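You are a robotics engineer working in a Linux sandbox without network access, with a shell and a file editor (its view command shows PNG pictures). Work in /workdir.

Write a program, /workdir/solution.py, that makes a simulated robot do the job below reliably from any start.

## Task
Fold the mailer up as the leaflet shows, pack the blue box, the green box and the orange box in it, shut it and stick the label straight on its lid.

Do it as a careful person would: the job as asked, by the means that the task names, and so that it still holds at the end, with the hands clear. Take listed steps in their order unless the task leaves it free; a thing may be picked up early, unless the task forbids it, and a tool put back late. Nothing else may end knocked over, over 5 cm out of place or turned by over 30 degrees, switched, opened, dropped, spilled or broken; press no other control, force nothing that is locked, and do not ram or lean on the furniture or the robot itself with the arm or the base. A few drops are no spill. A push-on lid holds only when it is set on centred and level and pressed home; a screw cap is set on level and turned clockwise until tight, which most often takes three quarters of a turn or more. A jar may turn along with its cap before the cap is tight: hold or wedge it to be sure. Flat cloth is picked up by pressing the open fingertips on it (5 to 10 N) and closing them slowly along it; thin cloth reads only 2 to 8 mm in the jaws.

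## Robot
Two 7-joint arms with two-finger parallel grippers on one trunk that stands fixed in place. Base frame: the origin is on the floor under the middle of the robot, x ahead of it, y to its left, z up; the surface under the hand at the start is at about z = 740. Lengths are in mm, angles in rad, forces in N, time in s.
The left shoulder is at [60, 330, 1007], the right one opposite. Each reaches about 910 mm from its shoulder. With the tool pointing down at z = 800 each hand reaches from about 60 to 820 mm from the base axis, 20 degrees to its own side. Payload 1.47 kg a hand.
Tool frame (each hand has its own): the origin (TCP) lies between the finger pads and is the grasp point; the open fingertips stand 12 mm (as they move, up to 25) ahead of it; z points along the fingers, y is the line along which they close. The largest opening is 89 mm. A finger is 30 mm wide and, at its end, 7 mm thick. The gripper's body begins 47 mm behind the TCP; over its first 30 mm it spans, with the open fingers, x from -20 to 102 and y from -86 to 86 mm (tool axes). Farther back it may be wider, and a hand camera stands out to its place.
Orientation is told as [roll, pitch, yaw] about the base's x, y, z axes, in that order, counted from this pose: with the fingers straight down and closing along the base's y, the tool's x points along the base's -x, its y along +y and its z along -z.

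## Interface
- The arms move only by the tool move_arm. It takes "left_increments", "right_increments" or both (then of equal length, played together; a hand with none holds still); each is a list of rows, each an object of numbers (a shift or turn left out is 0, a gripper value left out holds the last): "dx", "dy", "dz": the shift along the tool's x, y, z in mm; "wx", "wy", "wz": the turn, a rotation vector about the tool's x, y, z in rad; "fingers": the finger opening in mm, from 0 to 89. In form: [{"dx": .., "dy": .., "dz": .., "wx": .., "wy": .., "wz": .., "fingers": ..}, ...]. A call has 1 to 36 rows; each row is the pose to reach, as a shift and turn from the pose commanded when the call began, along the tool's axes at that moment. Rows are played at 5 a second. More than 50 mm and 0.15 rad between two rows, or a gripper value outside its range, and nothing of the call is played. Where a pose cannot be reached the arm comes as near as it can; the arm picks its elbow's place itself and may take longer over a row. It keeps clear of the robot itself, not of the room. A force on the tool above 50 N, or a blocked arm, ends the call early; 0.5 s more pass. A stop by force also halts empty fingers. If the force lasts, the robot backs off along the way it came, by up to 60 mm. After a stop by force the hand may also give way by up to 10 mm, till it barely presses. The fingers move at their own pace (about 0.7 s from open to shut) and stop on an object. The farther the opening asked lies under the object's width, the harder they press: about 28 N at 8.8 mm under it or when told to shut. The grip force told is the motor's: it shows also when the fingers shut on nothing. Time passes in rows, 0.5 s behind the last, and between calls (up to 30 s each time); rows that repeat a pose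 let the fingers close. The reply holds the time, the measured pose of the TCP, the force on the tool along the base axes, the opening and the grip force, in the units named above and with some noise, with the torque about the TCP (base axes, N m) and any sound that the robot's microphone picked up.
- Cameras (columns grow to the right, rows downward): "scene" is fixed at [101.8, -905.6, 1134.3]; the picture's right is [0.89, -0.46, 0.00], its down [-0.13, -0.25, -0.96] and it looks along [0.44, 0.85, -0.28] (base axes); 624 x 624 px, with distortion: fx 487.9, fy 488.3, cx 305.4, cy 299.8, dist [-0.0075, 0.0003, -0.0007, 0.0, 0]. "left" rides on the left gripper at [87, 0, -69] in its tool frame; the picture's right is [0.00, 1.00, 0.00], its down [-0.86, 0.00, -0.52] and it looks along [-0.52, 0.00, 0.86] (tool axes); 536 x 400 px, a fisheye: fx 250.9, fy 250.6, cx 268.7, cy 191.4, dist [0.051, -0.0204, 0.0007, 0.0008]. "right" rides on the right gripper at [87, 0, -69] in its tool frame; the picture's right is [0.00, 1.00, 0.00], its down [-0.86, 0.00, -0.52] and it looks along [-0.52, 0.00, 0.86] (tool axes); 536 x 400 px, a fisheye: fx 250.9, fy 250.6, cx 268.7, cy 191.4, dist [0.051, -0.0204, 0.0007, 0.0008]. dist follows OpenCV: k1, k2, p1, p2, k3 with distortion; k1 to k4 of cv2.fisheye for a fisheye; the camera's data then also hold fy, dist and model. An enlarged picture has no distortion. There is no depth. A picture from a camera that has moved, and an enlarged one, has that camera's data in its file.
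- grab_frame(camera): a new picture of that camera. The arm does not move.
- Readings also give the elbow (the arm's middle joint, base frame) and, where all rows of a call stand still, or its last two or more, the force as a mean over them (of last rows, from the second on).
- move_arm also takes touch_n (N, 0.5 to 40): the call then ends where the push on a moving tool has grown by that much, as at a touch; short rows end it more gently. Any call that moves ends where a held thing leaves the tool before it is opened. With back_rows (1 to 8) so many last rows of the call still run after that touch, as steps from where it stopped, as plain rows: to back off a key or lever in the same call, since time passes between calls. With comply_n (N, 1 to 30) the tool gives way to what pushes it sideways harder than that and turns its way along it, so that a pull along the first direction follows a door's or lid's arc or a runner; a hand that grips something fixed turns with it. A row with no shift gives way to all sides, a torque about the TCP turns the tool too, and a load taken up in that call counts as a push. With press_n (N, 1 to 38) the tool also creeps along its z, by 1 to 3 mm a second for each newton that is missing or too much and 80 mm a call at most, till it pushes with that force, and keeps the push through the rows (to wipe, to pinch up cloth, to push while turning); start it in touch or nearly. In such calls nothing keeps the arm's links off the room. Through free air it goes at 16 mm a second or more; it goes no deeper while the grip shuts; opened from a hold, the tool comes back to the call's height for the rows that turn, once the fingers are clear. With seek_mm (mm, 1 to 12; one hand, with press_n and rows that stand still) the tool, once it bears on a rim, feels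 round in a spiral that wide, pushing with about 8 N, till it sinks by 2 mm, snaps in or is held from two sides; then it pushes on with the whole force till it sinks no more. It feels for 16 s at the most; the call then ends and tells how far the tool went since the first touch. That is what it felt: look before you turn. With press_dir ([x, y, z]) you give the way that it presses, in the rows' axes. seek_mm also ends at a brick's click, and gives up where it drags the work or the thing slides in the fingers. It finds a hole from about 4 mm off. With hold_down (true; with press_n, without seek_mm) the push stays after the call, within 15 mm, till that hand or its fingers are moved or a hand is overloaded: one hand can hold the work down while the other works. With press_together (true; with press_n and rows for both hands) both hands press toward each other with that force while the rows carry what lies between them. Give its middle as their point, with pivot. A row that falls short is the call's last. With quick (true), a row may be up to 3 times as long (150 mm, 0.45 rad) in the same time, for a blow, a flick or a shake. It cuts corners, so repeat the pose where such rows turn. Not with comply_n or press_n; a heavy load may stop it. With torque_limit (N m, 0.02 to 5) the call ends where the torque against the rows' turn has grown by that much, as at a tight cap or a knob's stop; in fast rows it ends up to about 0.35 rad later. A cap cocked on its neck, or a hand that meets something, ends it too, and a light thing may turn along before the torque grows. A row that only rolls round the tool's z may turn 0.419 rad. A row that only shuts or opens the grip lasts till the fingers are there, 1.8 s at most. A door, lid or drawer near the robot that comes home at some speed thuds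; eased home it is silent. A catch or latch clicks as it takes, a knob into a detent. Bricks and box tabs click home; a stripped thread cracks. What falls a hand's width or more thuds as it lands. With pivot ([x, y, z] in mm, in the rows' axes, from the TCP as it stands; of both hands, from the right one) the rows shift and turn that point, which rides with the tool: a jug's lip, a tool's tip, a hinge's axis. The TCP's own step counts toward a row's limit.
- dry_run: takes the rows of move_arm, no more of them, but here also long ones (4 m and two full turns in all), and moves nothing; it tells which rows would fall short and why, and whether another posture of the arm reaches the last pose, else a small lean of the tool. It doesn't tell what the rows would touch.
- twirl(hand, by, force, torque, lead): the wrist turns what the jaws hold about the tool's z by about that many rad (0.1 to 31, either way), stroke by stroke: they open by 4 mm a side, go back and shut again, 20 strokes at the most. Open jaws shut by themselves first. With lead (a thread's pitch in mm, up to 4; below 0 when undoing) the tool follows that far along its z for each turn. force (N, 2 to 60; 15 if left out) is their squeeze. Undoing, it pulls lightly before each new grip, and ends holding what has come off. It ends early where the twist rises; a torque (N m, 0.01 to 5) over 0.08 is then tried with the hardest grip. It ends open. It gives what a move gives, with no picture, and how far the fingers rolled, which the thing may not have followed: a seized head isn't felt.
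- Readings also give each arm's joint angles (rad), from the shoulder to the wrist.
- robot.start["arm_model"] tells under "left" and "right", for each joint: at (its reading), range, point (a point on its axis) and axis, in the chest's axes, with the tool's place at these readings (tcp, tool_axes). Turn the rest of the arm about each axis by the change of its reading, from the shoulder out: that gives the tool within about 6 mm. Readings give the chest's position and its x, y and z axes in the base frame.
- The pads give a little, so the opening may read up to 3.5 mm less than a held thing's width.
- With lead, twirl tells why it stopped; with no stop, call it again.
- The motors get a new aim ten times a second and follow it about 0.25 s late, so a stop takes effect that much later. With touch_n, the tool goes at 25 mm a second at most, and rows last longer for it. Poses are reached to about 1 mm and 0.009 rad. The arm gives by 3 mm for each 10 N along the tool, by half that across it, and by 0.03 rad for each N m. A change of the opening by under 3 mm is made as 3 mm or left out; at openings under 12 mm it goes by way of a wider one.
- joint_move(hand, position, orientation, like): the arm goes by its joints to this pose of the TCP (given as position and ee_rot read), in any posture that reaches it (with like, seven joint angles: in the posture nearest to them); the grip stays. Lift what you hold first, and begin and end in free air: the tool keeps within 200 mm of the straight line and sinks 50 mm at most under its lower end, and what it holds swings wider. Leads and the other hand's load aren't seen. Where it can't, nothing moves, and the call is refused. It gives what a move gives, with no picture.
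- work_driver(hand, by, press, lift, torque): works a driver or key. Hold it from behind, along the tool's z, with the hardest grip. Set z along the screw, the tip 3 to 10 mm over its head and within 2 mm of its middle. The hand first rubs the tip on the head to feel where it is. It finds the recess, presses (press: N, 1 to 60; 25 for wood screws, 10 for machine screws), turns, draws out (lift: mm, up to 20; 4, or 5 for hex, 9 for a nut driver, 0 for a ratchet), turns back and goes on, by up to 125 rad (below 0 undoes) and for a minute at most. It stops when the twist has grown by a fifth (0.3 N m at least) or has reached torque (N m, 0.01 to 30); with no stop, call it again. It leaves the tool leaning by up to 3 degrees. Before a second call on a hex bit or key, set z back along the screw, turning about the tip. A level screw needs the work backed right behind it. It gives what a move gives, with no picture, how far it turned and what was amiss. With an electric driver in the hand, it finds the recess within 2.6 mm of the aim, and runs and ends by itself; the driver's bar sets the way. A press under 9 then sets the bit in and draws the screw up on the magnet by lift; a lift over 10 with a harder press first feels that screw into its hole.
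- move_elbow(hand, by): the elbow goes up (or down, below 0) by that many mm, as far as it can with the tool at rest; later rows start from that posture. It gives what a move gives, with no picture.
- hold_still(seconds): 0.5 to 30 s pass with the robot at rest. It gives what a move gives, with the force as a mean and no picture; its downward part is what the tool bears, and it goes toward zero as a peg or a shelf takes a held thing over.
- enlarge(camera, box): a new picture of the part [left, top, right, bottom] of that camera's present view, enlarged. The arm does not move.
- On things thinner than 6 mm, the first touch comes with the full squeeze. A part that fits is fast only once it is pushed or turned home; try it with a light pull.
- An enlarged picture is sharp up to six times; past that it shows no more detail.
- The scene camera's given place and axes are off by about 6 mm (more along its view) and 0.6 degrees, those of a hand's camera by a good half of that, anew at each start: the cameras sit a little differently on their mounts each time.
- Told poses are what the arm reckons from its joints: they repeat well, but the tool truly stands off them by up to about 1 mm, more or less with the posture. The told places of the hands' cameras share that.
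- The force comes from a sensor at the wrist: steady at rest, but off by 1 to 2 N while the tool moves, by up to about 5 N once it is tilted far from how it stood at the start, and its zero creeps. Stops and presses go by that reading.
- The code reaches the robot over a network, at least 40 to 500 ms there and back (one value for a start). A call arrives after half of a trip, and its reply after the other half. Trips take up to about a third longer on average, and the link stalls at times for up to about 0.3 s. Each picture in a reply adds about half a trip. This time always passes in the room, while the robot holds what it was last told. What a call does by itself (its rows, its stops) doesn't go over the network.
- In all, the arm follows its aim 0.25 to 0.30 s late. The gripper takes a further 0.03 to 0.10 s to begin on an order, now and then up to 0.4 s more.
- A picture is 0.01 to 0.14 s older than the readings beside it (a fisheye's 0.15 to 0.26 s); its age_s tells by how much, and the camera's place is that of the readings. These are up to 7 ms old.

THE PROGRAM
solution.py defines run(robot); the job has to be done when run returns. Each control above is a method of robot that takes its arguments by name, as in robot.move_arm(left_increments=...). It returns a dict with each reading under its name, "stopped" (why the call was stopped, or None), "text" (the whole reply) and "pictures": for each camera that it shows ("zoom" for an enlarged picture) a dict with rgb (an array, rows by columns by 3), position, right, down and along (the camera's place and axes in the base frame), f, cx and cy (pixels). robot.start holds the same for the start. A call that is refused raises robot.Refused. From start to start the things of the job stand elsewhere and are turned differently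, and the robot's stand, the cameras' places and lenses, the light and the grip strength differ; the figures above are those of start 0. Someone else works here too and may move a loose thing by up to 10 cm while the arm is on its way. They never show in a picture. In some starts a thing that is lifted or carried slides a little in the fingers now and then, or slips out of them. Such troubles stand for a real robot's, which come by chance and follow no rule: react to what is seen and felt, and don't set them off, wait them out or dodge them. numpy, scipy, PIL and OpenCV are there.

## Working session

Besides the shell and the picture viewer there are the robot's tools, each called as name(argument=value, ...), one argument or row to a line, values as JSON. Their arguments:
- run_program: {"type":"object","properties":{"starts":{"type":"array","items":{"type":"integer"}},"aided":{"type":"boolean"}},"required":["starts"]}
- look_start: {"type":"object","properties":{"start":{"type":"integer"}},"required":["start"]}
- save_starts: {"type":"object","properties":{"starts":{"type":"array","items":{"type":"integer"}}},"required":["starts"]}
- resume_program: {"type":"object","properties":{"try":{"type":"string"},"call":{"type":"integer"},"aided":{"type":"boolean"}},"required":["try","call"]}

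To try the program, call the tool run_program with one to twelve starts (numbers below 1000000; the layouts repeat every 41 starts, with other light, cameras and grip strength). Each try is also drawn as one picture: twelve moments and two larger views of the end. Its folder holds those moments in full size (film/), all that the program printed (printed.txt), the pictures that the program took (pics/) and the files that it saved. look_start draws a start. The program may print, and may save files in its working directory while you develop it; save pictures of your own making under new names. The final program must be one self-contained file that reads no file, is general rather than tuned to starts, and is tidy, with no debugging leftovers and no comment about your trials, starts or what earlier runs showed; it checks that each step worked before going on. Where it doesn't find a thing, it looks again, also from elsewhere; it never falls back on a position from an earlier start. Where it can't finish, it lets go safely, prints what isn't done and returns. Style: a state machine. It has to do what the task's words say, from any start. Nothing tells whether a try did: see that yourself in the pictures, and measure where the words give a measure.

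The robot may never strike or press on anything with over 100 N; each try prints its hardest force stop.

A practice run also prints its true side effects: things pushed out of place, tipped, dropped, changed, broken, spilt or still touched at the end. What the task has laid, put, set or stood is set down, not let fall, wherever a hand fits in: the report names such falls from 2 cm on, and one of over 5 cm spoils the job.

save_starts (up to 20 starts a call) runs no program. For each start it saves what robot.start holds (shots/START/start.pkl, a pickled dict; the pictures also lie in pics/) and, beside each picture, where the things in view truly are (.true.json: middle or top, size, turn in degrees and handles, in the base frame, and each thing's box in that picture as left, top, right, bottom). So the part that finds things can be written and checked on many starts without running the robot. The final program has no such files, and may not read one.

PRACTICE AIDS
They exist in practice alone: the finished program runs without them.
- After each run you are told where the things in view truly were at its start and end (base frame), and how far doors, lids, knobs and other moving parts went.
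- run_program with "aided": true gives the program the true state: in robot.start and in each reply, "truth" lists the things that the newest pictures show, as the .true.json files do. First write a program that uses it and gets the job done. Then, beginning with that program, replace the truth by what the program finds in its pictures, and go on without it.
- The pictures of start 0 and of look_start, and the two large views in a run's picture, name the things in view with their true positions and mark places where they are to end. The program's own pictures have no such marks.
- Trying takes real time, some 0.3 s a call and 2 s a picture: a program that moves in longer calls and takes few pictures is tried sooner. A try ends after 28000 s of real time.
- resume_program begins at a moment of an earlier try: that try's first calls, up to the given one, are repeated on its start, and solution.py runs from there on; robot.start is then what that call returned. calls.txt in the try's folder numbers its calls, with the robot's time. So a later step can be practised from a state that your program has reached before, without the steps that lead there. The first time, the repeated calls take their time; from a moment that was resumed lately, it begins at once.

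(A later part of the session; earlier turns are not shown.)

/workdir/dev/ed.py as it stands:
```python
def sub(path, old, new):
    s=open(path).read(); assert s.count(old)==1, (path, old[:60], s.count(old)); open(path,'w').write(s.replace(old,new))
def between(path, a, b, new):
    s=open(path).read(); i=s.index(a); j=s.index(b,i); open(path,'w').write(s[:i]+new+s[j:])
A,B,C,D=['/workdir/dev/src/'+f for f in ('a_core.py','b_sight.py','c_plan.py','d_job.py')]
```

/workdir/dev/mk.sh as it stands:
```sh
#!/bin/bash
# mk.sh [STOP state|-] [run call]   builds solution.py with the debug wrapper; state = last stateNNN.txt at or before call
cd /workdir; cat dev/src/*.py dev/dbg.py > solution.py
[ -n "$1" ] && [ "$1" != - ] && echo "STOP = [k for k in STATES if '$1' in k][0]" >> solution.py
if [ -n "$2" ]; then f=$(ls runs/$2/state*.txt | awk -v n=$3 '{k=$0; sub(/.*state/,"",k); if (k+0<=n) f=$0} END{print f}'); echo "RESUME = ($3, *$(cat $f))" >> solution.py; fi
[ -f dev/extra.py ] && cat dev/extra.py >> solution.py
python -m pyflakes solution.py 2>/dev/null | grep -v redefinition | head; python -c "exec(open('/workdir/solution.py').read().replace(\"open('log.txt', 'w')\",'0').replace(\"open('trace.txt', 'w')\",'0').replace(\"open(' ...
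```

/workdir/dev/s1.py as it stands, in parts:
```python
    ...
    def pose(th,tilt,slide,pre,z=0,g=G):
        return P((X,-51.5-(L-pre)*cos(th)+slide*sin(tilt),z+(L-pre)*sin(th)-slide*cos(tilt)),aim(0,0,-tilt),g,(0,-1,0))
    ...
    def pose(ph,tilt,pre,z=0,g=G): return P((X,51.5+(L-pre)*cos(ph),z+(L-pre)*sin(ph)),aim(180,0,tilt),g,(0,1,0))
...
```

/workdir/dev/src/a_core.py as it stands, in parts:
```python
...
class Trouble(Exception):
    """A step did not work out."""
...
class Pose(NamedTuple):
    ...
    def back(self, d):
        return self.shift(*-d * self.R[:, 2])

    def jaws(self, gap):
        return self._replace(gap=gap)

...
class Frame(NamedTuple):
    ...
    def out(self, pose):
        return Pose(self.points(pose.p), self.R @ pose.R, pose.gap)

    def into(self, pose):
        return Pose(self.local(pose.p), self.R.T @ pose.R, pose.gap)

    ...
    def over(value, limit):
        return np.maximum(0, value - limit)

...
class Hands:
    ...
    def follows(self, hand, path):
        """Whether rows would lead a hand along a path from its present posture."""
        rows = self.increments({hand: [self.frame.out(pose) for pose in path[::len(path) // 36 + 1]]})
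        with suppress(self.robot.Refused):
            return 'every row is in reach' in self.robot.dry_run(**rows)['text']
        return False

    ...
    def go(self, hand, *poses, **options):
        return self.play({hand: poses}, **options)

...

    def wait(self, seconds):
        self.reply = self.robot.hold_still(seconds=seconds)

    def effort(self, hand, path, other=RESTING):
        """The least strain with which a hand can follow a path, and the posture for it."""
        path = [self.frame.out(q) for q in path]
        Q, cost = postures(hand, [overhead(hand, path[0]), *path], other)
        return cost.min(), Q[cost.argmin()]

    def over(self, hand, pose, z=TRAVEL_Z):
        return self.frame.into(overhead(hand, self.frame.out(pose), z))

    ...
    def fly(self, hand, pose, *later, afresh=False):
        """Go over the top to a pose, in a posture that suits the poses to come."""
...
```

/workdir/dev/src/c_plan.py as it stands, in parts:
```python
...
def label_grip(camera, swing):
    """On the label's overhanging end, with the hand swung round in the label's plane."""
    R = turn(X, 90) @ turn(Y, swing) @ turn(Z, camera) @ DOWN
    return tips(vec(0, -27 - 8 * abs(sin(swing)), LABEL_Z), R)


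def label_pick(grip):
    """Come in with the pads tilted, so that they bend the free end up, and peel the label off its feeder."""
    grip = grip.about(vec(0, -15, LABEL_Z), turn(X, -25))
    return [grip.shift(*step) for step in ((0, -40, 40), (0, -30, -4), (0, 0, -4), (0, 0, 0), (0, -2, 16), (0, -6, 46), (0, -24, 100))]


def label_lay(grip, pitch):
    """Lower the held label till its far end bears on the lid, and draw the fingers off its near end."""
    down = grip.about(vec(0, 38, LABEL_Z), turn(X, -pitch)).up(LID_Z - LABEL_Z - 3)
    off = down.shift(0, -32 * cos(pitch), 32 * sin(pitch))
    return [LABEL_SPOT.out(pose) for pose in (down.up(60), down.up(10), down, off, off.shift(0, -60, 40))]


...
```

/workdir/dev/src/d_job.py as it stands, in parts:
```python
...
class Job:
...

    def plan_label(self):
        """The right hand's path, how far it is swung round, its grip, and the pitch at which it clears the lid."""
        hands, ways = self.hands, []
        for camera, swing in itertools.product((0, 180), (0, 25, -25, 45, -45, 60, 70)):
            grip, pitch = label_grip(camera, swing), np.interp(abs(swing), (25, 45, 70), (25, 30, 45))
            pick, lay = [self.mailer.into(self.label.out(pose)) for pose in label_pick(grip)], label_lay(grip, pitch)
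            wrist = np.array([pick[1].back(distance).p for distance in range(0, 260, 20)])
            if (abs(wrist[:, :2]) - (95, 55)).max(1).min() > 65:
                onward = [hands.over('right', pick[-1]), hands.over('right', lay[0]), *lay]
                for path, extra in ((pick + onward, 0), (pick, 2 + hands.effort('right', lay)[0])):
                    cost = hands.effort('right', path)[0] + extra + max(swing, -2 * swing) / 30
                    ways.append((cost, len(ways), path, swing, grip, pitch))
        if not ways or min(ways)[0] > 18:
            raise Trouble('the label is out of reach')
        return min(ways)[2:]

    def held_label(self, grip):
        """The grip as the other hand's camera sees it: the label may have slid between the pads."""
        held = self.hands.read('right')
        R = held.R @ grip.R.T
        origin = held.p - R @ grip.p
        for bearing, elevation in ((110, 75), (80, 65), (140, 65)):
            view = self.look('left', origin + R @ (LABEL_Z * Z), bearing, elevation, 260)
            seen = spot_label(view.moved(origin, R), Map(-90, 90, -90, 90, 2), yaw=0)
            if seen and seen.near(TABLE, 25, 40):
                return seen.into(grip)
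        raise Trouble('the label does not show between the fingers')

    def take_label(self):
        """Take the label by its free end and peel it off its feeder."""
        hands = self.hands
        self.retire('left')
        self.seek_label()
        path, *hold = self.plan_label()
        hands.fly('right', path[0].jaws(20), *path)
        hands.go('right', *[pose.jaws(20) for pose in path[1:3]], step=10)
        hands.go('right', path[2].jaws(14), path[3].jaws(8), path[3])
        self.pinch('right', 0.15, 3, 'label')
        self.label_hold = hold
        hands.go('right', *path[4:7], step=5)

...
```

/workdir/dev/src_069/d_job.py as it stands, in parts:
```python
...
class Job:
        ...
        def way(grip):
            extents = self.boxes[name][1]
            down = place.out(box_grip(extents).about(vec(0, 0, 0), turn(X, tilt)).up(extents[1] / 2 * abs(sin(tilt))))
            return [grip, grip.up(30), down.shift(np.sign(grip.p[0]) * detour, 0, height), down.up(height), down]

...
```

```bash
cd /workdir/dev && cp -r src src_075 && python - <<'EOF'
from ed import *
between(D, "    def plan_label(self):", "    def held_label(self, grip):", '''    def label_ways(self):
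        """The right hand's ways, the best first: its path, its swing, its grip, and the pitch at which it clears the lid."""
        hands, ways = self.hands, []
        for camera, swing in itertools.product((0, 180), (0, 25, -25, 45, -45, 60, 70)):
            grip, pitch = label_grip(camera, swing), np.interp(abs(swing), (25, 45, 70), (25, 30, 45))
            pick, lay = [self.mailer.into(self.label.out(pose)) for pose in label_pick(grip)], label_lay(grip, pitch)
            wrist = np.array([pick[1].back(distance).p for distance in range(0, 260, 20)])
            if (abs(wrist[:, :2]) - (95, 55)).max(1).min() > 65:
                onward = [hands.over('right', pick[-1]), hands.over('right', lay[0]), *lay]
                for path, extra in ((pick + onward, 0), (pick, 4 + hands.effort('right', lay)[0])):
                    cost = hands.effort('right', path)[0] + extra + max(swing, -2 * swing) / 30
                    ways.append((cost, len(ways), path, swing, grip, pitch))
        if not ways or min(ways)[0] > 20:
            raise Trouble('the label is out of reach')
        return [way[2:] for way in sorted(ways)]

''')
sub(D, '''        path, *hold = self.plan_label()
        hands.fly('right', path[0].jaws(20), *path)
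''', '''        ways = self.label_ways()
        for path, *hold in ways[:3] + ways[:1]:
            with suppress(OutOfReach):
                hands.fly('right', hands.over('right', path[0]).jaws(20), *path)
                if hands.follows('right', path):
                    break
        hands.fly('right', path[0].jaws(20), *path)
''')
sub(A, '''    def wait(self, seconds):
        self.reply = self.robot.hold_still(seconds=seconds)

''', '')
EOF
grep -n "\.wait(" src/*.py; grep -n "plan_label" *.py src/*.py; ./mk.sh; cat odd.sh
```

```text
#!/bin/bash
# odd.sh RUN : only the unusual lines of each log
for d in $(ls -d /workdir/runs/$1_* | sort -V); do echo "== ${d##*/}"; grep -E "^  |PRINT|Traceback|Error|END" $d/log.txt | grep -v "'back':" | cut -c1-${2:-170}; done
```

```bash
cd /workdir/dev && python - <<'EOF'
from ed import *
sub(D, '''        hands.fly('right', path[0].jaws(20), *path)
        hands.go('right', *[pose.jaws(20) for pose in path[1:3]], step=10)
''', '''        hands.go('right', hands.over('right', path[0], 130).jaws(20), path[0].jaws(20), step=48)
        hands.go('right', *[pose.jaws(20) for pose in path[1:3]], step=10)
''')
EOF
./mk.sh
```

```text
(no output)
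```

run_program(
  starts=[1043,1028,1047,1048,1049,1050,1051,1052,1053,1054,1055,1056],
  aided=true,
)

```text
start 1043: the program ran to its end; ended at 1535 s after 692 calls; force stops 0; side effects: none; picture: runs/076_start1043/film.png
truly, at the start (base frame, mm): mailer middle [584.0, 103.0, 741.0], turned -35.0 degrees; blue box middle [330.0, 299.0, 748.0], turned 40.0 degrees; mailer inside top [587.0, 106.0, 743.0], turned -35.0 degrees; green box middle [336.0, 450.0, 748.0], turned 2.0 degrees; orange box middle [502.0, 333.0, 748.0], turned -48.0 degrees; label middle [550.0, -299.0, 800.0], turned -101.0 degrees; mailer left inner wall middle [415.0, 220.0, 741.0], turned to -0.0 degrees (shut 90.0, open 0.0); mailer left wall top middle [446.0, 199.0, 741.0], turned to -0.0 degrees (shut 90.0, open 0.0); mailer left back ear middle [541.0, 237.0, 741.0], turned to 0.0 degrees (shut 90.0, open 0.0); mailer left outer wall middle [478.0, 176.0, 741.0], turned to -0.0 degrees (shut 90.0, open 0.0); mailer left lid wing middle [593.0, 305.0, 741.0], turned to 0.0 degrees (shut 90.0, open 0.0); mailer left front ear middle [443.0, 97.0, 741.0], turned to -0.0 degrees (shut 90.0, open 0.0); mailer front wall middle [535.0, 32.0, 741.0], turned to 0.0 degrees (shut 90.0, open 0.0); mailer back wall middle [634.0, 174.0, 741.0], turned to -0.0 degrees (shut 90.0, open 0.0); mailer lid middle [683.0, 245.0, 741.0], turned to -0.0 degrees (shut 90.0, open 0.0); mailer right front ear middle [628.0, -32.0, 741.0], turned to -0.0 degrees (shut 90.0, open 0.0)
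truly, at the end (base frame, mm): mailer middle [457.0, 29.0, 741.0], turned -90.0 degrees; label middle [457.0, 8.0, 812.0], turned -91.0 degrees; label feeder middle [597.0, -308.0, 775.0], turned -101.0 degrees; mailer left wall top middle [457.0, 119.0, 813.0], turned to 88.7 degrees (shut 90.0, open 0.0)
truly, parts that move: mailer left inner wall turns from 90 (shut) to 0 (open) degrees: -0 at the start, -0.1 to 109.4 on the way, 90.7 at the end; mailer left wall top turns from 90 (shut) to 0 (open) degrees: -0 at the start, -0 to 91.7 on the way, 88.7 at the end; mailer left back ear turns from 90 (shut) to 0 (open) degrees: 0 at the start, 0 to 169.3 on the way, 89.5 at the end; mailer left outer wall turns from 90 (shut) to 0 (open) degrees: -0 at the start, -0 to 90.4 on the way, 89.6 at the end; mailer left lid wing turns from 90 (shut) to 0 (open) degrees: 0 at the start, 0 to 168.9 on the way, 94.6 at the end; mailer left front ear turns from 90 (shut) to 0 (open) degrees: -0 at the start, -6.6 to 160.9 on the way, 89.5 at the end; mailer front wall turns from 90 (shut) to 0 (open) degrees: 0 at the start, 0 to 138.3 on the way, 89.3 at the end; mailer back wall turns from 90 (shut) to 0 (open) degrees: -0 at the start, -0.1 to 91.1 on the way, 91.1 at the end
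Trying to fold the front wall and the tuck flap: the fold has not taken.

start 1028: the program ran to its end; ended at 1420 s after 673 calls; force stops 0; side effects: none; picture: runs/076_start1028/film.png
truly, at the start (base frame, mm): mailer middle [378.0, -86.0, 741.0], turned -112.0 degrees; blue box middle [590.0, 234.0, 748.0], turned -171.0 degrees; mailer inside top [382.0, -88.0, 743.0], turned -112.0 degrees; green box middle [375.0, 220.0, 748.0], turned -152.0 degrees; orange box middle [395.0, 314.0, 748.0], turned 23.0 degrees; label middle [566.0, -366.0, 800.0], turned -68.0 degrees; mailer right lid wing middle [497.0, -250.0, 741.0], turned to 0.0 degrees (shut 90.0, open 0.0); mailer tuck flap middle [614.0, -181.0, 741.0], turned to -0.0 degrees (shut 90.0, open 0.0); mailer lid middle [538.0, -150.0, 741.0], turned to -0.0 degrees (shut 90.0, open 0.0); label feeder middle [611.0, -347.0, 775.0], turned -68.0 degrees; mailer right back ear middle [415.0, -223.0, 741.0], turned to 0.0 degrees (shut 90.0, open 0.0); mailer back wall middle [459.0, -119.0, 741.0], turned to -0.0 degrees (shut 90.0, open 0.0); mailer left lid wing middle [578.0, -50.0, 741.0], turned to 0.0 degrees (shut 90.0, open 0.0); mailer left back ear middle [500.0, -13.0, 741.0], turned to 0.0 degrees (shut 90.0, open 0.0); mailer right outer wall middle [330.0, -206.0, 741.0], turned to -0.0 degrees (shut 90.0, open 0.0); mailer right wall top middle [316.0, -242.0, 741.0], turned to -0.0 degrees (shut 90.0, open 0.0)
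truly, at the end (base frame, mm): mailer middle [457.0, 33.0, 741.0], turned -90.0 degrees; label middle [455.0, 13.0, 812.0], turned -92.0 degrees; label feeder middle [611.0, -347.0, 775.0], turned -68.0 degrees; mailer left wall top middle [458.0, 123.0, 813.0], turned to 89.3 degrees (shut 90.0, open 0.0)
truly, parts that move: mailer right lid wing turns from 90 (shut) to 0 (open) degrees: 0 at the start, 0 to 169.6 on the way, 94.4 at the end; mailer tuck flap turns from 90 (shut) to 0 (open) degrees: -0 at the start, -35.6 to 116.1 on the way, 88.1 at the end; mailer lid turns from 90 (shut) to 0 (open) degrees: -0 at the start, -3.5 to 91.5 on the way, 91.5 at the end; mailer right back ear turns from 90 (shut) to 0 (open) degrees: 0 at the start, 0 to 168.6 on the way, 89.5 at the end; mailer back wall turns from 90 (shut) to 0 (open) degrees: -0 at the start, -0.1 to 91.1 on the way, 91.1 at the end; mailer left lid wing turns from 90 (shut) to 0 (open) degrees: 0 at the start, 0 to 169.5 on the way, 94.6 at the end; mailer left back ear turns from 90 (shut) to 0 (open) degrees: 0 at the start, 0 to 165.4 on the way, 89.5 at the end; mailer right outer wall turns from 90 (shut) to 0 (open) degrees: -0 at the start, -0 to 90.4 on the way, 89.6 at the end

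start 1047: the program ran to its end; ended at 1398 s after 683 calls; force stops 0; side effects: none; picture: runs/076_start1047/film.png
truly, at the start (base frame, mm): mailer middle [447.0, -53.0, 741.0], turned -114.0 degrees; blue box middle [395.0, 209.0, 748.0], turned -130.0 degrees; mailer inside top [450.0, -55.0, 743.0], turned -114.0 degrees; green box middle [512.0, 352.0, 748.0], turned 13.0 degrees; orange box middle [539.0, 251.0, 748.0], turned 131.0 degrees; label middle [486.0, -436.0, 800.0], turned -90.0 degrees; mailer right back ear middle [478.0, -191.0, 741.0], turned to 0.0 degrees (shut 90.0, open 0.0); mailer right outer wall middle [393.0, -171.0, 741.0], turned to -0.0 degrees (shut 90.0, open 0.0); mailer right wall top middle [377.0, -206.0, 741.0], turned to -0.0 degrees (shut 90.0, open 0.0); mailer right inner wall middle [361.0, -241.0, 741.0], turned to -0.0 degrees (shut 90.0, open 0.0); mailer right lid wing middle [558.0, -223.0, 741.0], turned to 0.0 degrees (shut 90.0, open 0.0); mailer back wall middle [526.0, -89.0, 741.0], turned to -0.0 degrees (shut 90.0, open 0.0); mailer right front ear middle [322.0, -121.0, 741.0], turned to -0.0 degrees (shut 90.0, open 0.0); mailer lid middle [604.0, -125.0, 741.0], turned to -0.0 degrees (shut 90.0, open 0.0); mailer left front ear middle [415.0, 85.0, 741.0], turned to -0.0 degrees (shut 90.0, open 0.0); mailer front wall middle [368.0, -17.0, 741.0], turned to 0.0 degrees (shut 90.0, open 0.0)
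truly, at the end (base frame, mm): mailer middle [459.0, 29.0, 741.0], turned -90.0 degrees; label middle [458.0, 10.0, 812.0], turned -91.0 degrees; label feeder middle [534.0, -436.0, 775.0], turned -90.0 degrees; mailer left wall top middle [459.0, 120.0, 813.0], turned to 88.8 degrees (shut 90.0, open 0.0)
truly, parts that move: mailer right back ear turns from 90 (shut) to 0 (open) degrees: 0 at the start, 0 to 167.9 on the way, 89.5 at the end; mailer right outer wall turns from 90 (shut) to 0 (open) degrees: -0 at the start, -0 to 90.4 on the way, 89.6 at the end; mailer right wall top turns from 90 (shut) to 0 (open) degrees: -0 at the start, -0 to 87.5 on the way, 85.4 at the end; mailer right inner wall turns from 90 (shut) to 0 (open) degrees: -0 at the start, -0 to 110.4 on the way, 94 at the end; mailer right lid wing turns from 90 (shut) to 0 (open) degrees: 0 at the start, 0 to 166.8 on the way, 92.8 at the end; mailer back wall turns from 90 (shut) to 0 (open) degrees: -0 at the start, -0.1 to 91.1 on the way, 91.1 at the end; mailer right front ear turns from 90 (shut) to 0 (open) degrees: -0 at the start, -9.4 to 160.2 on the way, 89.5 at the end; mailer lid turns from 90 (shut) to 0 (open) degrees: -0 at the start, -4.2 to 91.5 on the way, 91.5 at the end

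start 1048: the program ran to its end; ended at 1460 s after 701 calls; force stops 0; side effects: none; picture: runs/076_start1048/film.png
truly, at the start (base frame, mm): mailer middle [557.0, -158.0, 742.0], turned -31.0 degrees; blue box middle [725.0, 228.0, 748.0], turned -161.0 degrees; mailer inside top [559.0, -155.0, 743.0], turned -31.0 degrees; green box middle [526.0, 176.0, 748.0], turned 135.0 degrees; orange box middle [595.0, 283.0, 748.0], turned 13.0 degrees; label middle [650.0, -397.0, 800.0], turned -65.0 degrees; mailer left front ear middle [416.0, -174.0, 742.0], turned to -0.0 degrees (shut 90.0, open 0.0); mailer left outer wall middle [446.0, -92.0, 742.0], turned to -0.0 degrees (shut 90.0, open 0.0); mailer left wall top middle [413.0, -72.0, 742.0], turned to 0.0 degrees (shut 90.0, open 0.0); mailer left lid wing middle [552.0, 45.0, 742.0], turned to 0.1 degrees (shut 90.0, open 0.0); mailer front wall middle [512.0, -233.0, 742.0], turned to -0.0 degrees (shut 90.0, open 0.0); mailer left inner wall middle [380.0, -53.0, 742.0], turned to 0.0 degrees (shut 90.0, open 0.0); mailer left back ear middle [504.0, -27.0, 742.0], turned to 0.0 degrees (shut 90.0, open 0.0); mailer back wall middle [602.0, -83.0, 741.0], turned to 0.0 degrees (shut 90.0, open 0.0); mailer right front ear middle [610.0, -289.0, 742.0], turned to -0.0 degrees (shut 90.0, open 0.0); mailer lid middle [645.0, -10.0, 742.0], turned to 0.0 degrees (shut 90.0, open 0.0)
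truly, at the end (base frame, mm): mailer middle [459.0, 28.0, 741.0], turned -90.0 degrees; label middle [459.0, 8.0, 812.0], turned -92.0 degrees; mailer left wall top middle [459.0, 119.0, 813.0], turned to 88.5 degrees (shut 90.0, open 0.0)
truly, parts that move: mailer left front ear turns from 90 (shut) to 0 (open) degrees: -0 at the start, -7.8 to 162.6 on the way, 89.5 at the end; mailer left outer wall turns from 90 (shut) to 0 (open) degrees: -0 at the start, -0 to 90.3 on the way, 89.6 at the end; mailer left wall top turns from 90 (shut) to 0 (open) degrees: 0 at the start, 0 to 92.7 on the way, 88.5 at the end; mailer left lid wing turns from 90 (shut) to 0 (open) degrees: 0.1 at the start, 0.1 to 166.8 on the way, 93 at the end; mailer front wall turns from 90 (shut) to 0 (open) degrees: -0 at the start, -0 to 138.9 on the way, 89.3 at the end; mailer left inner wall turns from 90 (shut) to 0 (open) degrees: 0 at the start, 0 to 110.9 on the way, 90.9 at the end; mailer left back ear turns from 90 (shut) to 0 (open) degrees: 0 at the start, 0 to 168.5 on the way, 89.5 at the end; mailer back wall turns from 90 (shut) to 0 (open) degrees: 0 at the start, -0.2 to 91.1 on the way, 91.1 at the end
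Trying to pack the boxes: the orange box has slipped from the fingers.

start 1049: the program ran to its end; ended at 1455 s after 719 calls; force stops 0; side effects: none; picture: runs/076_start1049/film.png
truly, at the start (base frame, mm): mailer middle [512.0, -38.0, 741.0], turned -94.0 degrees; blue box middle [344.0, 173.0, 748.0], turned 12.0 degrees; mailer inside top [516.0, -38.0, 743.0], turned -94.0 degrees; green box middle [464.0, 342.0, 748.0], turned -123.0 degrees; orange box middle [356.0, 269.0, 748.0], turned 78.0 degrees; label middle [268.0, -373.0, 800.0], turned -120.0 degrees; mailer left inner wall middle [527.0, 168.0, 741.0], turned to -0.0 degrees (shut 90.0, open 0.0); mailer right front ear middle [418.0, -144.0, 741.0], turned to -0.0 degrees (shut 90.0, open 0.0); mailer right outer wall middle [503.0, -166.0, 741.0], turned to -0.0 degrees (shut 90.0, open 0.0); mailer left wall top middle [525.0, 130.0, 741.0], turned to -0.0 degrees (shut 90.0, open 0.0); mailer right wall top middle [500.0, -205.0, 741.0], turned to -0.0 degrees (shut 90.0, open 0.0); mailer front wall middle [426.0, -31.0, 741.0], turned to 0.0 degrees (shut 90.0, open 0.0); mailer right inner wall middle [497.0, -243.0, 741.0], turned to -0.0 degrees (shut 90.0, open 0.0); mailer left outer wall middle [522.0, 91.0, 741.0], turned to -0.0 degrees (shut 90.0, open 0.0); mailer left front ear middle [435.0, 81.0, 741.0], turned to -0.0 degrees (shut 90.0, open 0.0); mailer right back ear middle [589.0, -156.0, 741.0], turned to 0.0 degrees (shut 90.0, open 0.0)
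truly, at the end (base frame, mm): mailer middle [459.0, 30.0, 741.0], turned -90.0 degrees; label middle [458.0, 12.0, 812.0], turned -91.0 degrees; label feeder middle [310.0, -398.0, 775.0], turned -120.0 degrees; mailer left wall top middle [458.0, 121.0, 813.0], turned to 86.9 degrees (shut 90.0, open 0.0)
truly, parts that move: mailer left inner wall turns from 90 (shut) to 0 (open) degrees: -0 at the start, -0 to 110.3 on the way, 92.5 at the end; mailer right front ear turns from 90 (shut) to 0 (open) degrees: -0 at the start, -9.7 to 160.5 on the way, 89.5 at the end; mailer right outer wall turns from 90 (shut) to 0 (open) degrees: -0 at the start, -0 to 90.4 on the way, 89.6 at the end; mailer left wall top turns from 90 (shut) to 0 (open) degrees: -0 at the start, -0 to 89.6 on the way, 86.9 at the end; mailer right wall top turns from 90 (shut) to 0 (open) degrees: -0 at the start, -0 to 88 on the way, 86.5 at the end; mailer front wall turns from 90 (shut) to 0 (open) degrees: 0 at the start, 0 to 139.8 on the way, 89.3 at the end; mailer right inner wall turns from 90 (shut) to 0 (open) degrees: -0 at the start, -0 to 110.1 on the way, 92.9 at the end; mailer left outer wall turns from 90 (shut) to 0 (open) degrees: -0 at the start, -0 to 90.2 on the way, 89.6 at the end
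Trying to fold the front wall and the tuck flap: the fold has not taken.

start 1050: the program ran to its end; ended at 1549 s after 659 calls; force stops 0; side effects: none; picture: runs/076_start1050/film.png
truly, at the start (base frame, mm): mailer middle [640.0, 14.0, 741.0], turned 53.0 degrees; blue box middle [463.0, 422.0, 748.0], turned -21.0 degrees; mailer inside top [637.0, 16.0, 743.0], turned 53.0 degrees; green box middle [487.0, 328.0, 748.0], turned -74.0 degrees; orange box middle [634.0, 360.0, 748.0], turned -86.0 degrees; label middle [550.0, -260.0, 800.0], turned -87.0 degrees; mailer left back ear middle [504.0, -26.0, 741.0], turned to 0.0 degrees (shut 90.0, open 0.0); mailer left inner wall middle [517.0, -151.0, 741.0], turned to -0.0 degrees (shut 90.0, open 0.0); mailer left wall top middle [539.0, -121.0, 741.0], turned to -0.0 degrees (shut 90.0, open 0.0); mailer left outer wall middle [563.0, -90.0, 741.0], turned to -0.0 degrees (shut 90.0, open 0.0); mailer left lid wing middle [438.0, 30.0, 741.0], turned to 0.0 degrees (shut 90.0, open 0.0); mailer tuck flap middle [436.0, 166.0, 741.0], turned to -0.0 degrees (shut 90.0, open 0.0); mailer back wall middle [570.0, 66.0, 741.0], turned to -0.0 degrees (shut 90.0, open 0.0); mailer left front ear middle [641.0, -128.0, 741.0], turned to -0.0 degrees (shut 90.0, open 0.0); label feeder middle [599.0, -258.0, 775.0], turned -87.0 degrees; mailer lid middle [502.0, 117.0, 741.0], turned to -0.0 degrees (shut 90.0, open 0.0)
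truly, at the end (base frame, mm): mailer middle [460.0, 26.0, 741.0], turned -90.0 degrees; label middle [462.0, 5.0, 812.0], turned -91.0 degrees; mailer left wall top middle [460.0, 116.0, 813.0], turned to 87.6 degrees (shut 90.0, open 0.0)
truly, parts that move: mailer left back ear turns from 90 (shut) to 0 (open) degrees: 0 at the start, 0 to 165.2 on the way, 89.5 at the end; mailer left inner wall turns from 90 (shut) to 0 (open) degrees: -0 at the start, -0 to 109.8 on the way, 91.8 at the end; mailer left wall top turns from 90 (shut) to 0 (open) degrees: -0 at the start, -0 to 90.2 on the way, 87.6 at the end; mailer left outer wall turns from 90 (shut) to 0 (open) degrees: -0 at the start, -0 to 90.3 on the way, 89.6 at the end; mailer left lid wing turns from 90 (shut) to 0 (open) degrees: 0 at the start, 0 to 166.8 on the way, 93.5 at the end; mailer tuck flap turns from 90 (shut) to 0 (open) degrees: -0 at the start, -36.6 to 117 on the way, 88.1 at the end; mailer back wall turns from 90 (shut) to 0 (open) degrees: -0 at the start, -0.1 to 91.1 on the way, 91.1 at the end; mailer left front ear turns from 90 (shut) to 0 (open) degrees: -0 at the start, -2.7 to 158.6 on the way, 89.5 at the end

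start 1051: the program ran to its end; ended at 1636 s after 670 calls; force stops 0; side effects: none; picture: runs/076_start1051/film.png
truly, at the start (base frame, mm): mailer middle [509.0, -77.0, 741.0], turned 93.0 degrees; blue box middle [558.0, 295.0, 748.0], turned 78.0 degrees; mailer inside top [505.0, -77.0, 743.0], turned 93.0 degrees; green box middle [640.0, 157.0, 748.0], turned 1.0 degrees; orange box middle [402.0, 125.0, 748.0], turned -129.0 degrees; label middle [380.0, -357.0, 800.0], turned -92.0 degrees; mailer left inner wall middle [518.0, -282.0, 741.0], turned to -0.0 degrees (shut 90.0, open 0.0); mailer left wall top middle [516.0, -244.0, 741.0], turned to -0.0 degrees (shut 90.0, open 0.0); mailer left outer wall middle [515.0, -206.0, 741.0], turned to -0.0 degrees (shut 90.0, open 0.0); mailer left front ear middle [599.0, -185.0, 741.0], turned to -0.0 degrees (shut 90.0, open 0.0); label feeder middle [428.0, -359.0, 775.0], turned -92.0 degrees; mailer left back ear middle [428.0, -193.0, 741.0], turned to 0.0 degrees (shut 90.0, open 0.0); mailer right inner wall middle [500.0, 129.0, 741.0], turned to -0.0 degrees (shut 90.0, open 0.0); mailer right wall top middle [501.0, 91.0, 741.0], turned to -0.0 degrees (shut 90.0, open 0.0); mailer leaflet middle [785.0, -427.0, 873.0], turned -97.0 degrees; mailer front wall middle [595.0, -73.0, 741.0], turned to 0.0 degrees (shut 90.0, open 0.0)
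truly, at the end (base frame, mm): mailer middle [460.0, 27.0, 741.0], turned -91.0 degrees; label middle [458.0, 7.0, 812.0], turned -92.0 degrees; label feeder middle [428.0, -359.0, 775.0], turned -92.0 degrees; mailer left wall top middle [461.0, 118.0, 813.0], turned to 88.6 degrees (shut 90.0, open 0.0)
truly, parts that move: mailer left inner wall turns from 90 (shut) to 0 (open) degrees: -0 at the start, -0 to 109.7 on the way, 90.8 at the end; mailer left wall top turns from 90 (shut) to 0 (open) degrees: -0 at the start, -0 to 91.4 on the way, 88.6 at the end; mailer left outer wall turns from 90 (shut) to 0 (open) degrees: -0 at the start, -0 to 90.1 on the way, 89.6 at the end; mailer left front ear turns from 90 (shut) to 0 (open) degrees: -0 at the start, -6 to 156.9 on the way, 89.5 at the end; mailer left back ear turns from 90 (shut) to 0 (open) degrees: 0 at the start, 0 to 167.9 on the way, 89.5 at the end; mailer right inner wall turns from 90 (shut) to 0 (open) degrees: -0 at the start, -0 to 110.2 on the way, 99.7 at the end; mailer right wall top turns from 90 (shut) to 0 (open) degrees: -0 at the start, -0 to 83.3 on the way, 79.6 at the end; mailer front wall turns from 90 (shut) to 0 (open) degrees: 0 at the start, 0 to 138 on the way, 89.3 at the end

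start 1052: the program ran to its end; ended at 1414 s after 695 calls; force stops 0; side effects: none; picture: runs/076_start1052/film.png
truly, at the start (base frame, mm): mailer middle [518.0, 43.0, 741.0], turned -96.0 degrees; blue box middle [406.0, 435.0, 748.0], turned -158.0 degrees; mailer inside top [522.0, 43.0, 743.0], turned -96.0 degrees; green box middle [290.0, 376.0, 748.0], turned 144.0 degrees; orange box middle [289.0, 239.0, 748.0], turned 17.0 degrees; label middle [254.0, -280.0, 800.0], turned -107.0 degrees; mailer right front ear middle [421.0, -60.0, 741.0], turned to -0.0 degrees (shut 90.0, open 0.0); mailer right outer wall middle [504.0, -85.0, 741.0], turned to -0.0 degrees (shut 90.0, open 0.0); mailer front wall middle [432.0, 52.0, 741.0], turned to 0.0 degrees (shut 90.0, open 0.0); mailer right wall top middle [500.0, -124.0, 741.0], turned to -0.0 degrees (shut 90.0, open 0.0); mailer right inner wall middle [496.0, -162.0, 741.0], turned to -0.0 degrees (shut 90.0, open 0.0); mailer right back ear middle [591.0, -78.0, 741.0], turned to 0.0 degrees (shut 90.0, open 0.0); mailer back wall middle [605.0, 34.0, 741.0], turned to -0.0 degrees (shut 90.0, open 0.0); mailer left front ear middle [445.0, 164.0, 741.0], turned to -0.0 degrees (shut 90.0, open 0.0); mailer left outer wall middle [532.0, 171.0, 741.0], turned to -0.0 degrees (shut 90.0, open 0.0); mailer left inner wall middle [540.0, 248.0, 741.0], turned to -0.0 degrees (shut 90.0, open 0.0)
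truly, at the end (base frame, mm): mailer middle [459.0, 28.0, 741.0], turned -90.0 degrees; label middle [459.0, 8.0, 812.0], turned -91.0 degrees; label feeder middle [301.0, -294.0, 775.0], turned -107.0 degrees; mailer leaflet middle [670.0, -340.0, 873.0], turned -84.0 degrees; mailer left wall top middle [459.0, 118.0, 813.0], turned to 87.5 degrees (shut 90.0, open 0.0)
truly, parts that move: mailer right front ear turns from 90 (shut) to 0 (open) degrees: -0 at the start, -8.2 to 161.3 on the way, 89.5 at the end; mailer right outer wall turns from 90 (shut) to 0 (open) degrees: -0 at the start, -0 to 90.4 on the way, 89.6 at the end; mailer front wall turns from 90 (shut) to 0 (open) degrees: 0 at the start, 0 to 139.1 on the way, 89.3 at the end; mailer right wall top turns from 90 (shut) to 0 (open) degrees: -0 at the start, -0 to 89 on the way, 86.6 at the end; mailer right inner wall turns from 90 (shut) to 0 (open) degrees: -0 at the start, -0 to 109.9 on the way, 92.8 at the end; mailer right back ear turns from 90 (shut) to 0 (open) degrees: 0 at the start, 0 to 166.1 on the way, 89.5 at the end; mailer back wall turns from 90 (shut) to 0 (open) degrees: -0 at the start, -0.1 to 91.1 on the way, 91.1 at the end; mailer left front ear turns from 90 (shut) to 0 (open) degrees: -0 at the start, -8.2 to 158.6 on the way, 89.5 at the end
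Trying to make room: the blue box has slipped from the fingers.

start 1053: the program ran to its end; ended at 1506 s after 683 calls; force stops 0; side effects: none; picture: runs/076_start1053/film.png
truly, at the start (base frame, mm): mailer middle [549.0, -107.0, 741.0], turned -45.0 degrees; blue box middle [388.0, 170.0, 748.0], turned 90.0 degrees; mailer inside top [552.0, -104.0, 743.0], turned -45.0 degrees; green box middle [683.0, 242.0, 748.0], turned 12.0 degrees; orange box middle [589.0, 251.0, 748.0], turned 172.0 degrees; label middle [484.0, -440.0, 800.0], turned -90.0 degrees; mailer front wall middle [487.0, -168.0, 741.0], turned to 0.0 degrees (shut 90.0, open 0.0); mailer right front ear middle [567.0, -247.0, 741.0], turned to -0.0 degrees (shut 90.0, open 0.0); mailer left front ear middle [409.0, -87.0, 741.0], turned to -0.0 degrees (shut 90.0, open 0.0); label feeder middle [532.0, -440.0, 775.0], turned -90.0 degrees; mailer right outer wall middle [640.0, -199.0, 741.0], turned to -0.0 degrees (shut 90.0, open 0.0); mailer left outer wall middle [458.0, -15.0, 741.0], turned to -0.0 degrees (shut 90.0, open 0.0); mailer right wall top middle [667.0, -226.0, 741.0], turned to -0.0 degrees (shut 90.0, open 0.0); mailer left wall top middle [431.0, 12.0, 741.0], turned to -0.0 degrees (shut 90.0, open 0.0); mailer back wall middle [611.0, -46.0, 741.0], turned to -0.0 degrees (shut 90.0, open 0.0); mailer right inner wall middle [694.0, -253.0, 741.0], turned to -0.0 degrees (shut 90.0, open 0.0)
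truly, at the end (base frame, mm): mailer middle [458.0, 31.0, 741.0], turned -90.0 degrees; label middle [457.0, 11.0, 812.0], turned -92.0 degrees; label feeder middle [532.0, -440.0, 775.0], turned -90.0 degrees; mailer left wall top middle [459.0, 121.0, 813.0], turned to 86.2 degrees (shut 90.0, open 0.0)
truly, parts that move: mailer front wall turns from 90 (shut) to 0 (open) degrees: 0 at the start, 0 to 138.3 on the way, 89.3 at the end; mailer right front ear turns from 90 (shut) to 0 (open) degrees: -0 at the start, -6.7 to 159.5 on the way, 89.5 at the end; mailer left front ear turns from 90 (shut) to 0 (open) degrees: -0 at the start, -6.7 to 160.2 on the way, 89.5 at the end; mailer right outer wall turns from 90 (shut) to 0 (open) degrees: -0 at the start, -0 to 90.5 on the way, 89.7 at the end; mailer left outer wall turns from 90 (shut) to 0 (open) degrees: -0 at the start, -0 to 90.3 on the way, 89.6 at the end; mailer right wall top turns from 90 (shut) to 0 (open) degrees: -0 at the start, -0 to 84.7 on the way, 82 at the end; mailer left wall top turns from 90 (shut) to 0 (open) degrees: -0 at the start, -0 to 89.6 on the way, 86.2 at the end; mailer back wall turns from 90 (shut) to 0 (open) degrees: -0 at the start, -0.1 to 91.1 on the way, 91.1 at the end

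start 1054: the program ran to its end; ended at 1481 s after 666 calls; force stops 0; side effects: none; picture: runs/076_start1054/film.png
truly, at the start (base frame, mm): mailer middle [604.0, 1.0, 741.0], turned 175.0 degrees; blue box middle [455.0, 197.0, 748.0], turned -48.0 degrees; mailer inside top [604.0, -2.0, 743.0], turned 175.0 degrees; green box middle [567.0, 251.0, 748.0], turned -166.0 degrees; orange box middle [391.0, 299.0, 748.0], turned -12.0 degrees; label middle [365.0, -305.0, 800.0], turned -93.0 degrees; mailer right back ear middle [484.0, -74.0, 741.0], turned to 0.0 degrees (shut 90.0, open 0.0); mailer right lid wing middle [481.0, -160.0, 741.0], turned to 0.0 degrees (shut 90.0, open 0.0); mailer right outer wall middle [475.0, 13.0, 741.0], turned to -0.0 degrees (shut 90.0, open 0.0); mailer right wall top middle [437.0, 16.0, 741.0], turned to -0.0 degrees (shut 90.0, open 0.0); mailer right inner wall middle [399.0, 20.0, 741.0], turned to -0.0 degrees (shut 90.0, open 0.0); mailer back wall middle [596.0, -85.0, 741.0], turned to -0.0 degrees (shut 90.0, open 0.0); mailer lid middle [589.0, -170.0, 741.0], turned to -0.0 degrees (shut 90.0, open 0.0); mailer right front ear middle [499.0, 97.0, 741.0], turned to -0.0 degrees (shut 90.0, open 0.0); label feeder middle [413.0, -308.0, 775.0], turned -93.0 degrees; mailer tuck flap middle [581.0, -252.0, 741.0], turned to -0.0 degrees (shut 90.0, open 0.0)
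truly, at the end (base frame, mm): mailer middle [461.0, 28.0, 741.0], turned -90.0 degrees; label middle [460.0, 8.0, 812.0], turned -92.0 degrees; label feeder middle [413.0, -308.0, 775.0], turned -93.0 degrees; mailer left wall top middle [461.0, 118.0, 813.0], turned to 86.8 degrees (shut 90.0, open 0.0)
truly, parts that move: mailer right back ear turns from 90 (shut) to 0 (open) degrees: 0 at the start, 0 to 166.4 on the way, 89.5 at the end; mailer right lid wing turns from 90 (shut) to 0 (open) degrees: 0 at the start, 0 to 164.3 on the way, 91.7 at the end; mailer right outer wall turns from 90 (shut) to 0 (open) degrees: -0 at the start, -0 to 90.4 on the way, 89.6 at the end; mailer right wall top turns from 90 (shut) to 0 (open) degrees: -0 at the start, -0.1 to 90.4 on the way, 88.4 at the end; mailer right inner wall turns from 90 (shut) to 0 (open) degrees: -0 at the start, -0 to 106.2 on the way, 91 at the end; mailer back wall turns from 90 (shut) to 0 (open) degrees: -0 at the start, -0.1 to 91.1 on the way, 91.1 at the end; mailer lid turns from 90 (shut) to 0 (open) degrees: -0 at the start, -4.4 to 91.5 on the way, 91.5 at the end; mailer right front ear turns from 90 (shut) to 0 (open) degrees: -0 at the start, -8.8 to 157.6 on the way, 89.5 at the end

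start 1055: the program ran to its end; ended at 1432 s after 668 calls; force stops 0; side effects: none; picture: runs/076_start1055/film.png
truly, at the start (base frame, mm): mailer middle [457.0, 5.0, 741.0], turned -180.0 degrees; blue box middle [492.0, 349.0, 748.0], turned 75.0 degrees; mailer inside top [457.0, 1.0, 743.0], turned -180.0 degrees; green box middle [324.0, 176.0, 748.0], turned 155.0 degrees; orange box middle [508.0, 227.0, 748.0], turned 48.0 degrees; label middle [384.0, -340.0, 800.0], turned -90.0 degrees; mailer back wall middle [457.0, -82.0, 741.0], turned to -0.0 degrees (shut 90.0, open 0.0); mailer lid middle [457.0, -167.0, 741.0], turned to -0.0 degrees (shut 90.0, open 0.0); mailer right back ear middle [344.0, -81.0, 741.0], turned to 0.0 degrees (shut 90.0, open 0.0); mailer left back ear middle [570.0, -80.0, 741.0], turned to 0.0 degrees (shut 90.0, open 0.0); mailer right lid wing middle [349.0, -167.0, 741.0], turned to 0.0 degrees (shut 90.0, open 0.0); mailer left lid wing middle [565.0, -166.0, 741.0], turned to 0.0 degrees (shut 90.0, open 0.0); mailer tuck flap middle [457.0, -249.0, 741.0], turned to -0.0 degrees (shut 90.0, open 0.0); mailer right outer wall middle [328.0, 5.0, 741.0], turned to -0.0 degrees (shut 90.0, open 0.0); mailer left outer wall middle [586.0, 5.0, 741.0], turned to -0.0 degrees (shut 90.0, open 0.0); mailer front wall middle [457.0, 92.0, 741.0], turned to 0.0 degrees (shut 90.0, open 0.0)
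truly, at the end (base frame, mm): mailer middle [459.0, 31.0, 741.0], turned -91.0 degrees; label middle [456.0, 11.0, 812.0], turned -92.0 degrees; label feeder middle [432.0, -340.0, 775.0], turned -90.0 degrees; mailer left wall top middle [460.0, 121.0, 813.0], turned to 90.1 degrees (shut 90.0, open 0.0)
truly, parts that move: mailer back wall turns from 90 (shut) to 0 (open) degrees: -0 at the start, -0.1 to 91.1 on the way, 91.1 at the end; mailer lid turns from 90 (shut) to 0 (open) degrees: -0 at the start, -4.1 to 91.5 on the way, 91.5 at the end; mailer right back ear turns from 90 (shut) to 0 (open) degrees: 0 at the start, 0 to 166.1 on the way, 89.5 at the end; mailer left back ear turns from 90 (shut) to 0 (open) degrees: 0 at the start, 0 to 166.1 on the way, 89.5 at the end; mailer right lid wing turns from 90 (shut) to 0 (open) degrees: 0 at the start, 0 to 168.6 on the way, 94 at the end; mailer left lid wing turns from 90 (shut) to 0 (open) degrees: 0 at the start, 0 to 167 on the way, 93.2 at the end; mailer tuck flap turns from 90 (shut) to 0 (open) degrees: -0 at the start, -36 to 116 on the way, 88.1 at the end; mailer right outer wall turns from 90 (shut) to 0 (open) degrees: -0 at the start, -0 to 90.4 on the way, 89.6 at the end

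start 1056: the program ran to its end; ended at 1611 s after 694 calls; force stops 0; side effects: none; picture: runs/076_start1056/film.png
truly, at the start (base frame, mm): mailer middle [507.0, -55.0, 741.0], turned 170.0 degrees; blue box middle [304.0, 164.0, 748.0], turned -172.0 degrees; mailer inside top [507.0, -59.0, 743.0], turned 170.0 degrees; green box middle [509.0, 313.0, 748.0], turned -90.0 degrees; orange box middle [531.0, 134.0, 748.0], turned -88.0 degrees; label middle [268.0, -369.0, 800.0], turned -72.0 degrees; mailer right lid wing middle [372.0, -206.0, 741.0], turned to 0.0 degrees (shut 90.0, open 0.0); mailer lid middle [478.0, -225.0, 741.0], turned to -0.0 degrees (shut 90.0, open 0.0); mailer right back ear middle [382.0, -120.0, 741.0], turned to 0.0 degrees (shut 90.0, open 0.0); mailer back wall middle [493.0, -141.0, 741.0], turned to -0.0 degrees (shut 90.0, open 0.0); mailer tuck flap middle [465.0, -305.0, 741.0], turned to -0.0 degrees (shut 90.0, open 0.0); label feeder middle [314.0, -354.0, 775.0], turned -72.0 degrees; mailer left lid wing middle [585.0, -242.0, 741.0], turned to 0.0 degrees (shut 90.0, open 0.0); mailer right outer wall middle [380.0, -33.0, 741.0], turned to -0.0 degrees (shut 90.0, open 0.0); mailer right wall top middle [342.0, -26.0, 741.0], turned to -0.0 degrees (shut 90.0, open 0.0); mailer left back ear middle [604.0, -158.0, 741.0], turned to 0.0 degrees (shut 90.0, open 0.0)
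truly, at the end (base frame, mm): mailer middle [459.0, 31.0, 741.0], turned -90.0 degrees; label middle [458.0, 10.0, 812.0], turned -91.0 degrees; label feeder middle [314.0, -354.0, 775.0], turned -72.0 degrees; mailer left wall top middle [459.0, 121.0, 813.0], turned to 87.8 degrees (shut 90.0, open 0.0)
truly, parts that move: mailer right lid wing turns from 90 (shut) to 0 (open) degrees: 0 at the start, 0 to 165.7 on the way, 92.8 at the end; mailer lid turns from 90 (shut) to 0 (open) degrees: -0 at the start, -4.5 to 91.5 on the way, 91.5 at the end; mailer right back ear turns from 90 (shut) to 0 (open) degrees: 0 at the start, 0 to 165.9 on the way, 89.5 at the end; mailer back wall turns from 90 (shut) to 0 (open) degrees: -0 at the start, -0.1 to 91.1 on the way, 91.1 at the end; mailer tuck flap turns from 90 (shut) to 0 (open) degrees: -0 at the start, -35.5 to 116.2 on the way, 88.1 at the end; mailer left lid wing turns from 90 (shut) to 0 (open) degrees: 0 at the start, 0 to 168 on the way, 94.3 at the end; mailer right outer wall turns from 90 (shut) to 0 (open) degrees: -0 at the start, -0 to 90.4 on the way, 89.6 at the end; mailer right wall top turns from 90 (shut) to 0 (open) degrees: -0 at the start, -0 to 89.9 on the way, 87.3 at the end
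Trying to make room: the orange box has slipped from the fingers.
```

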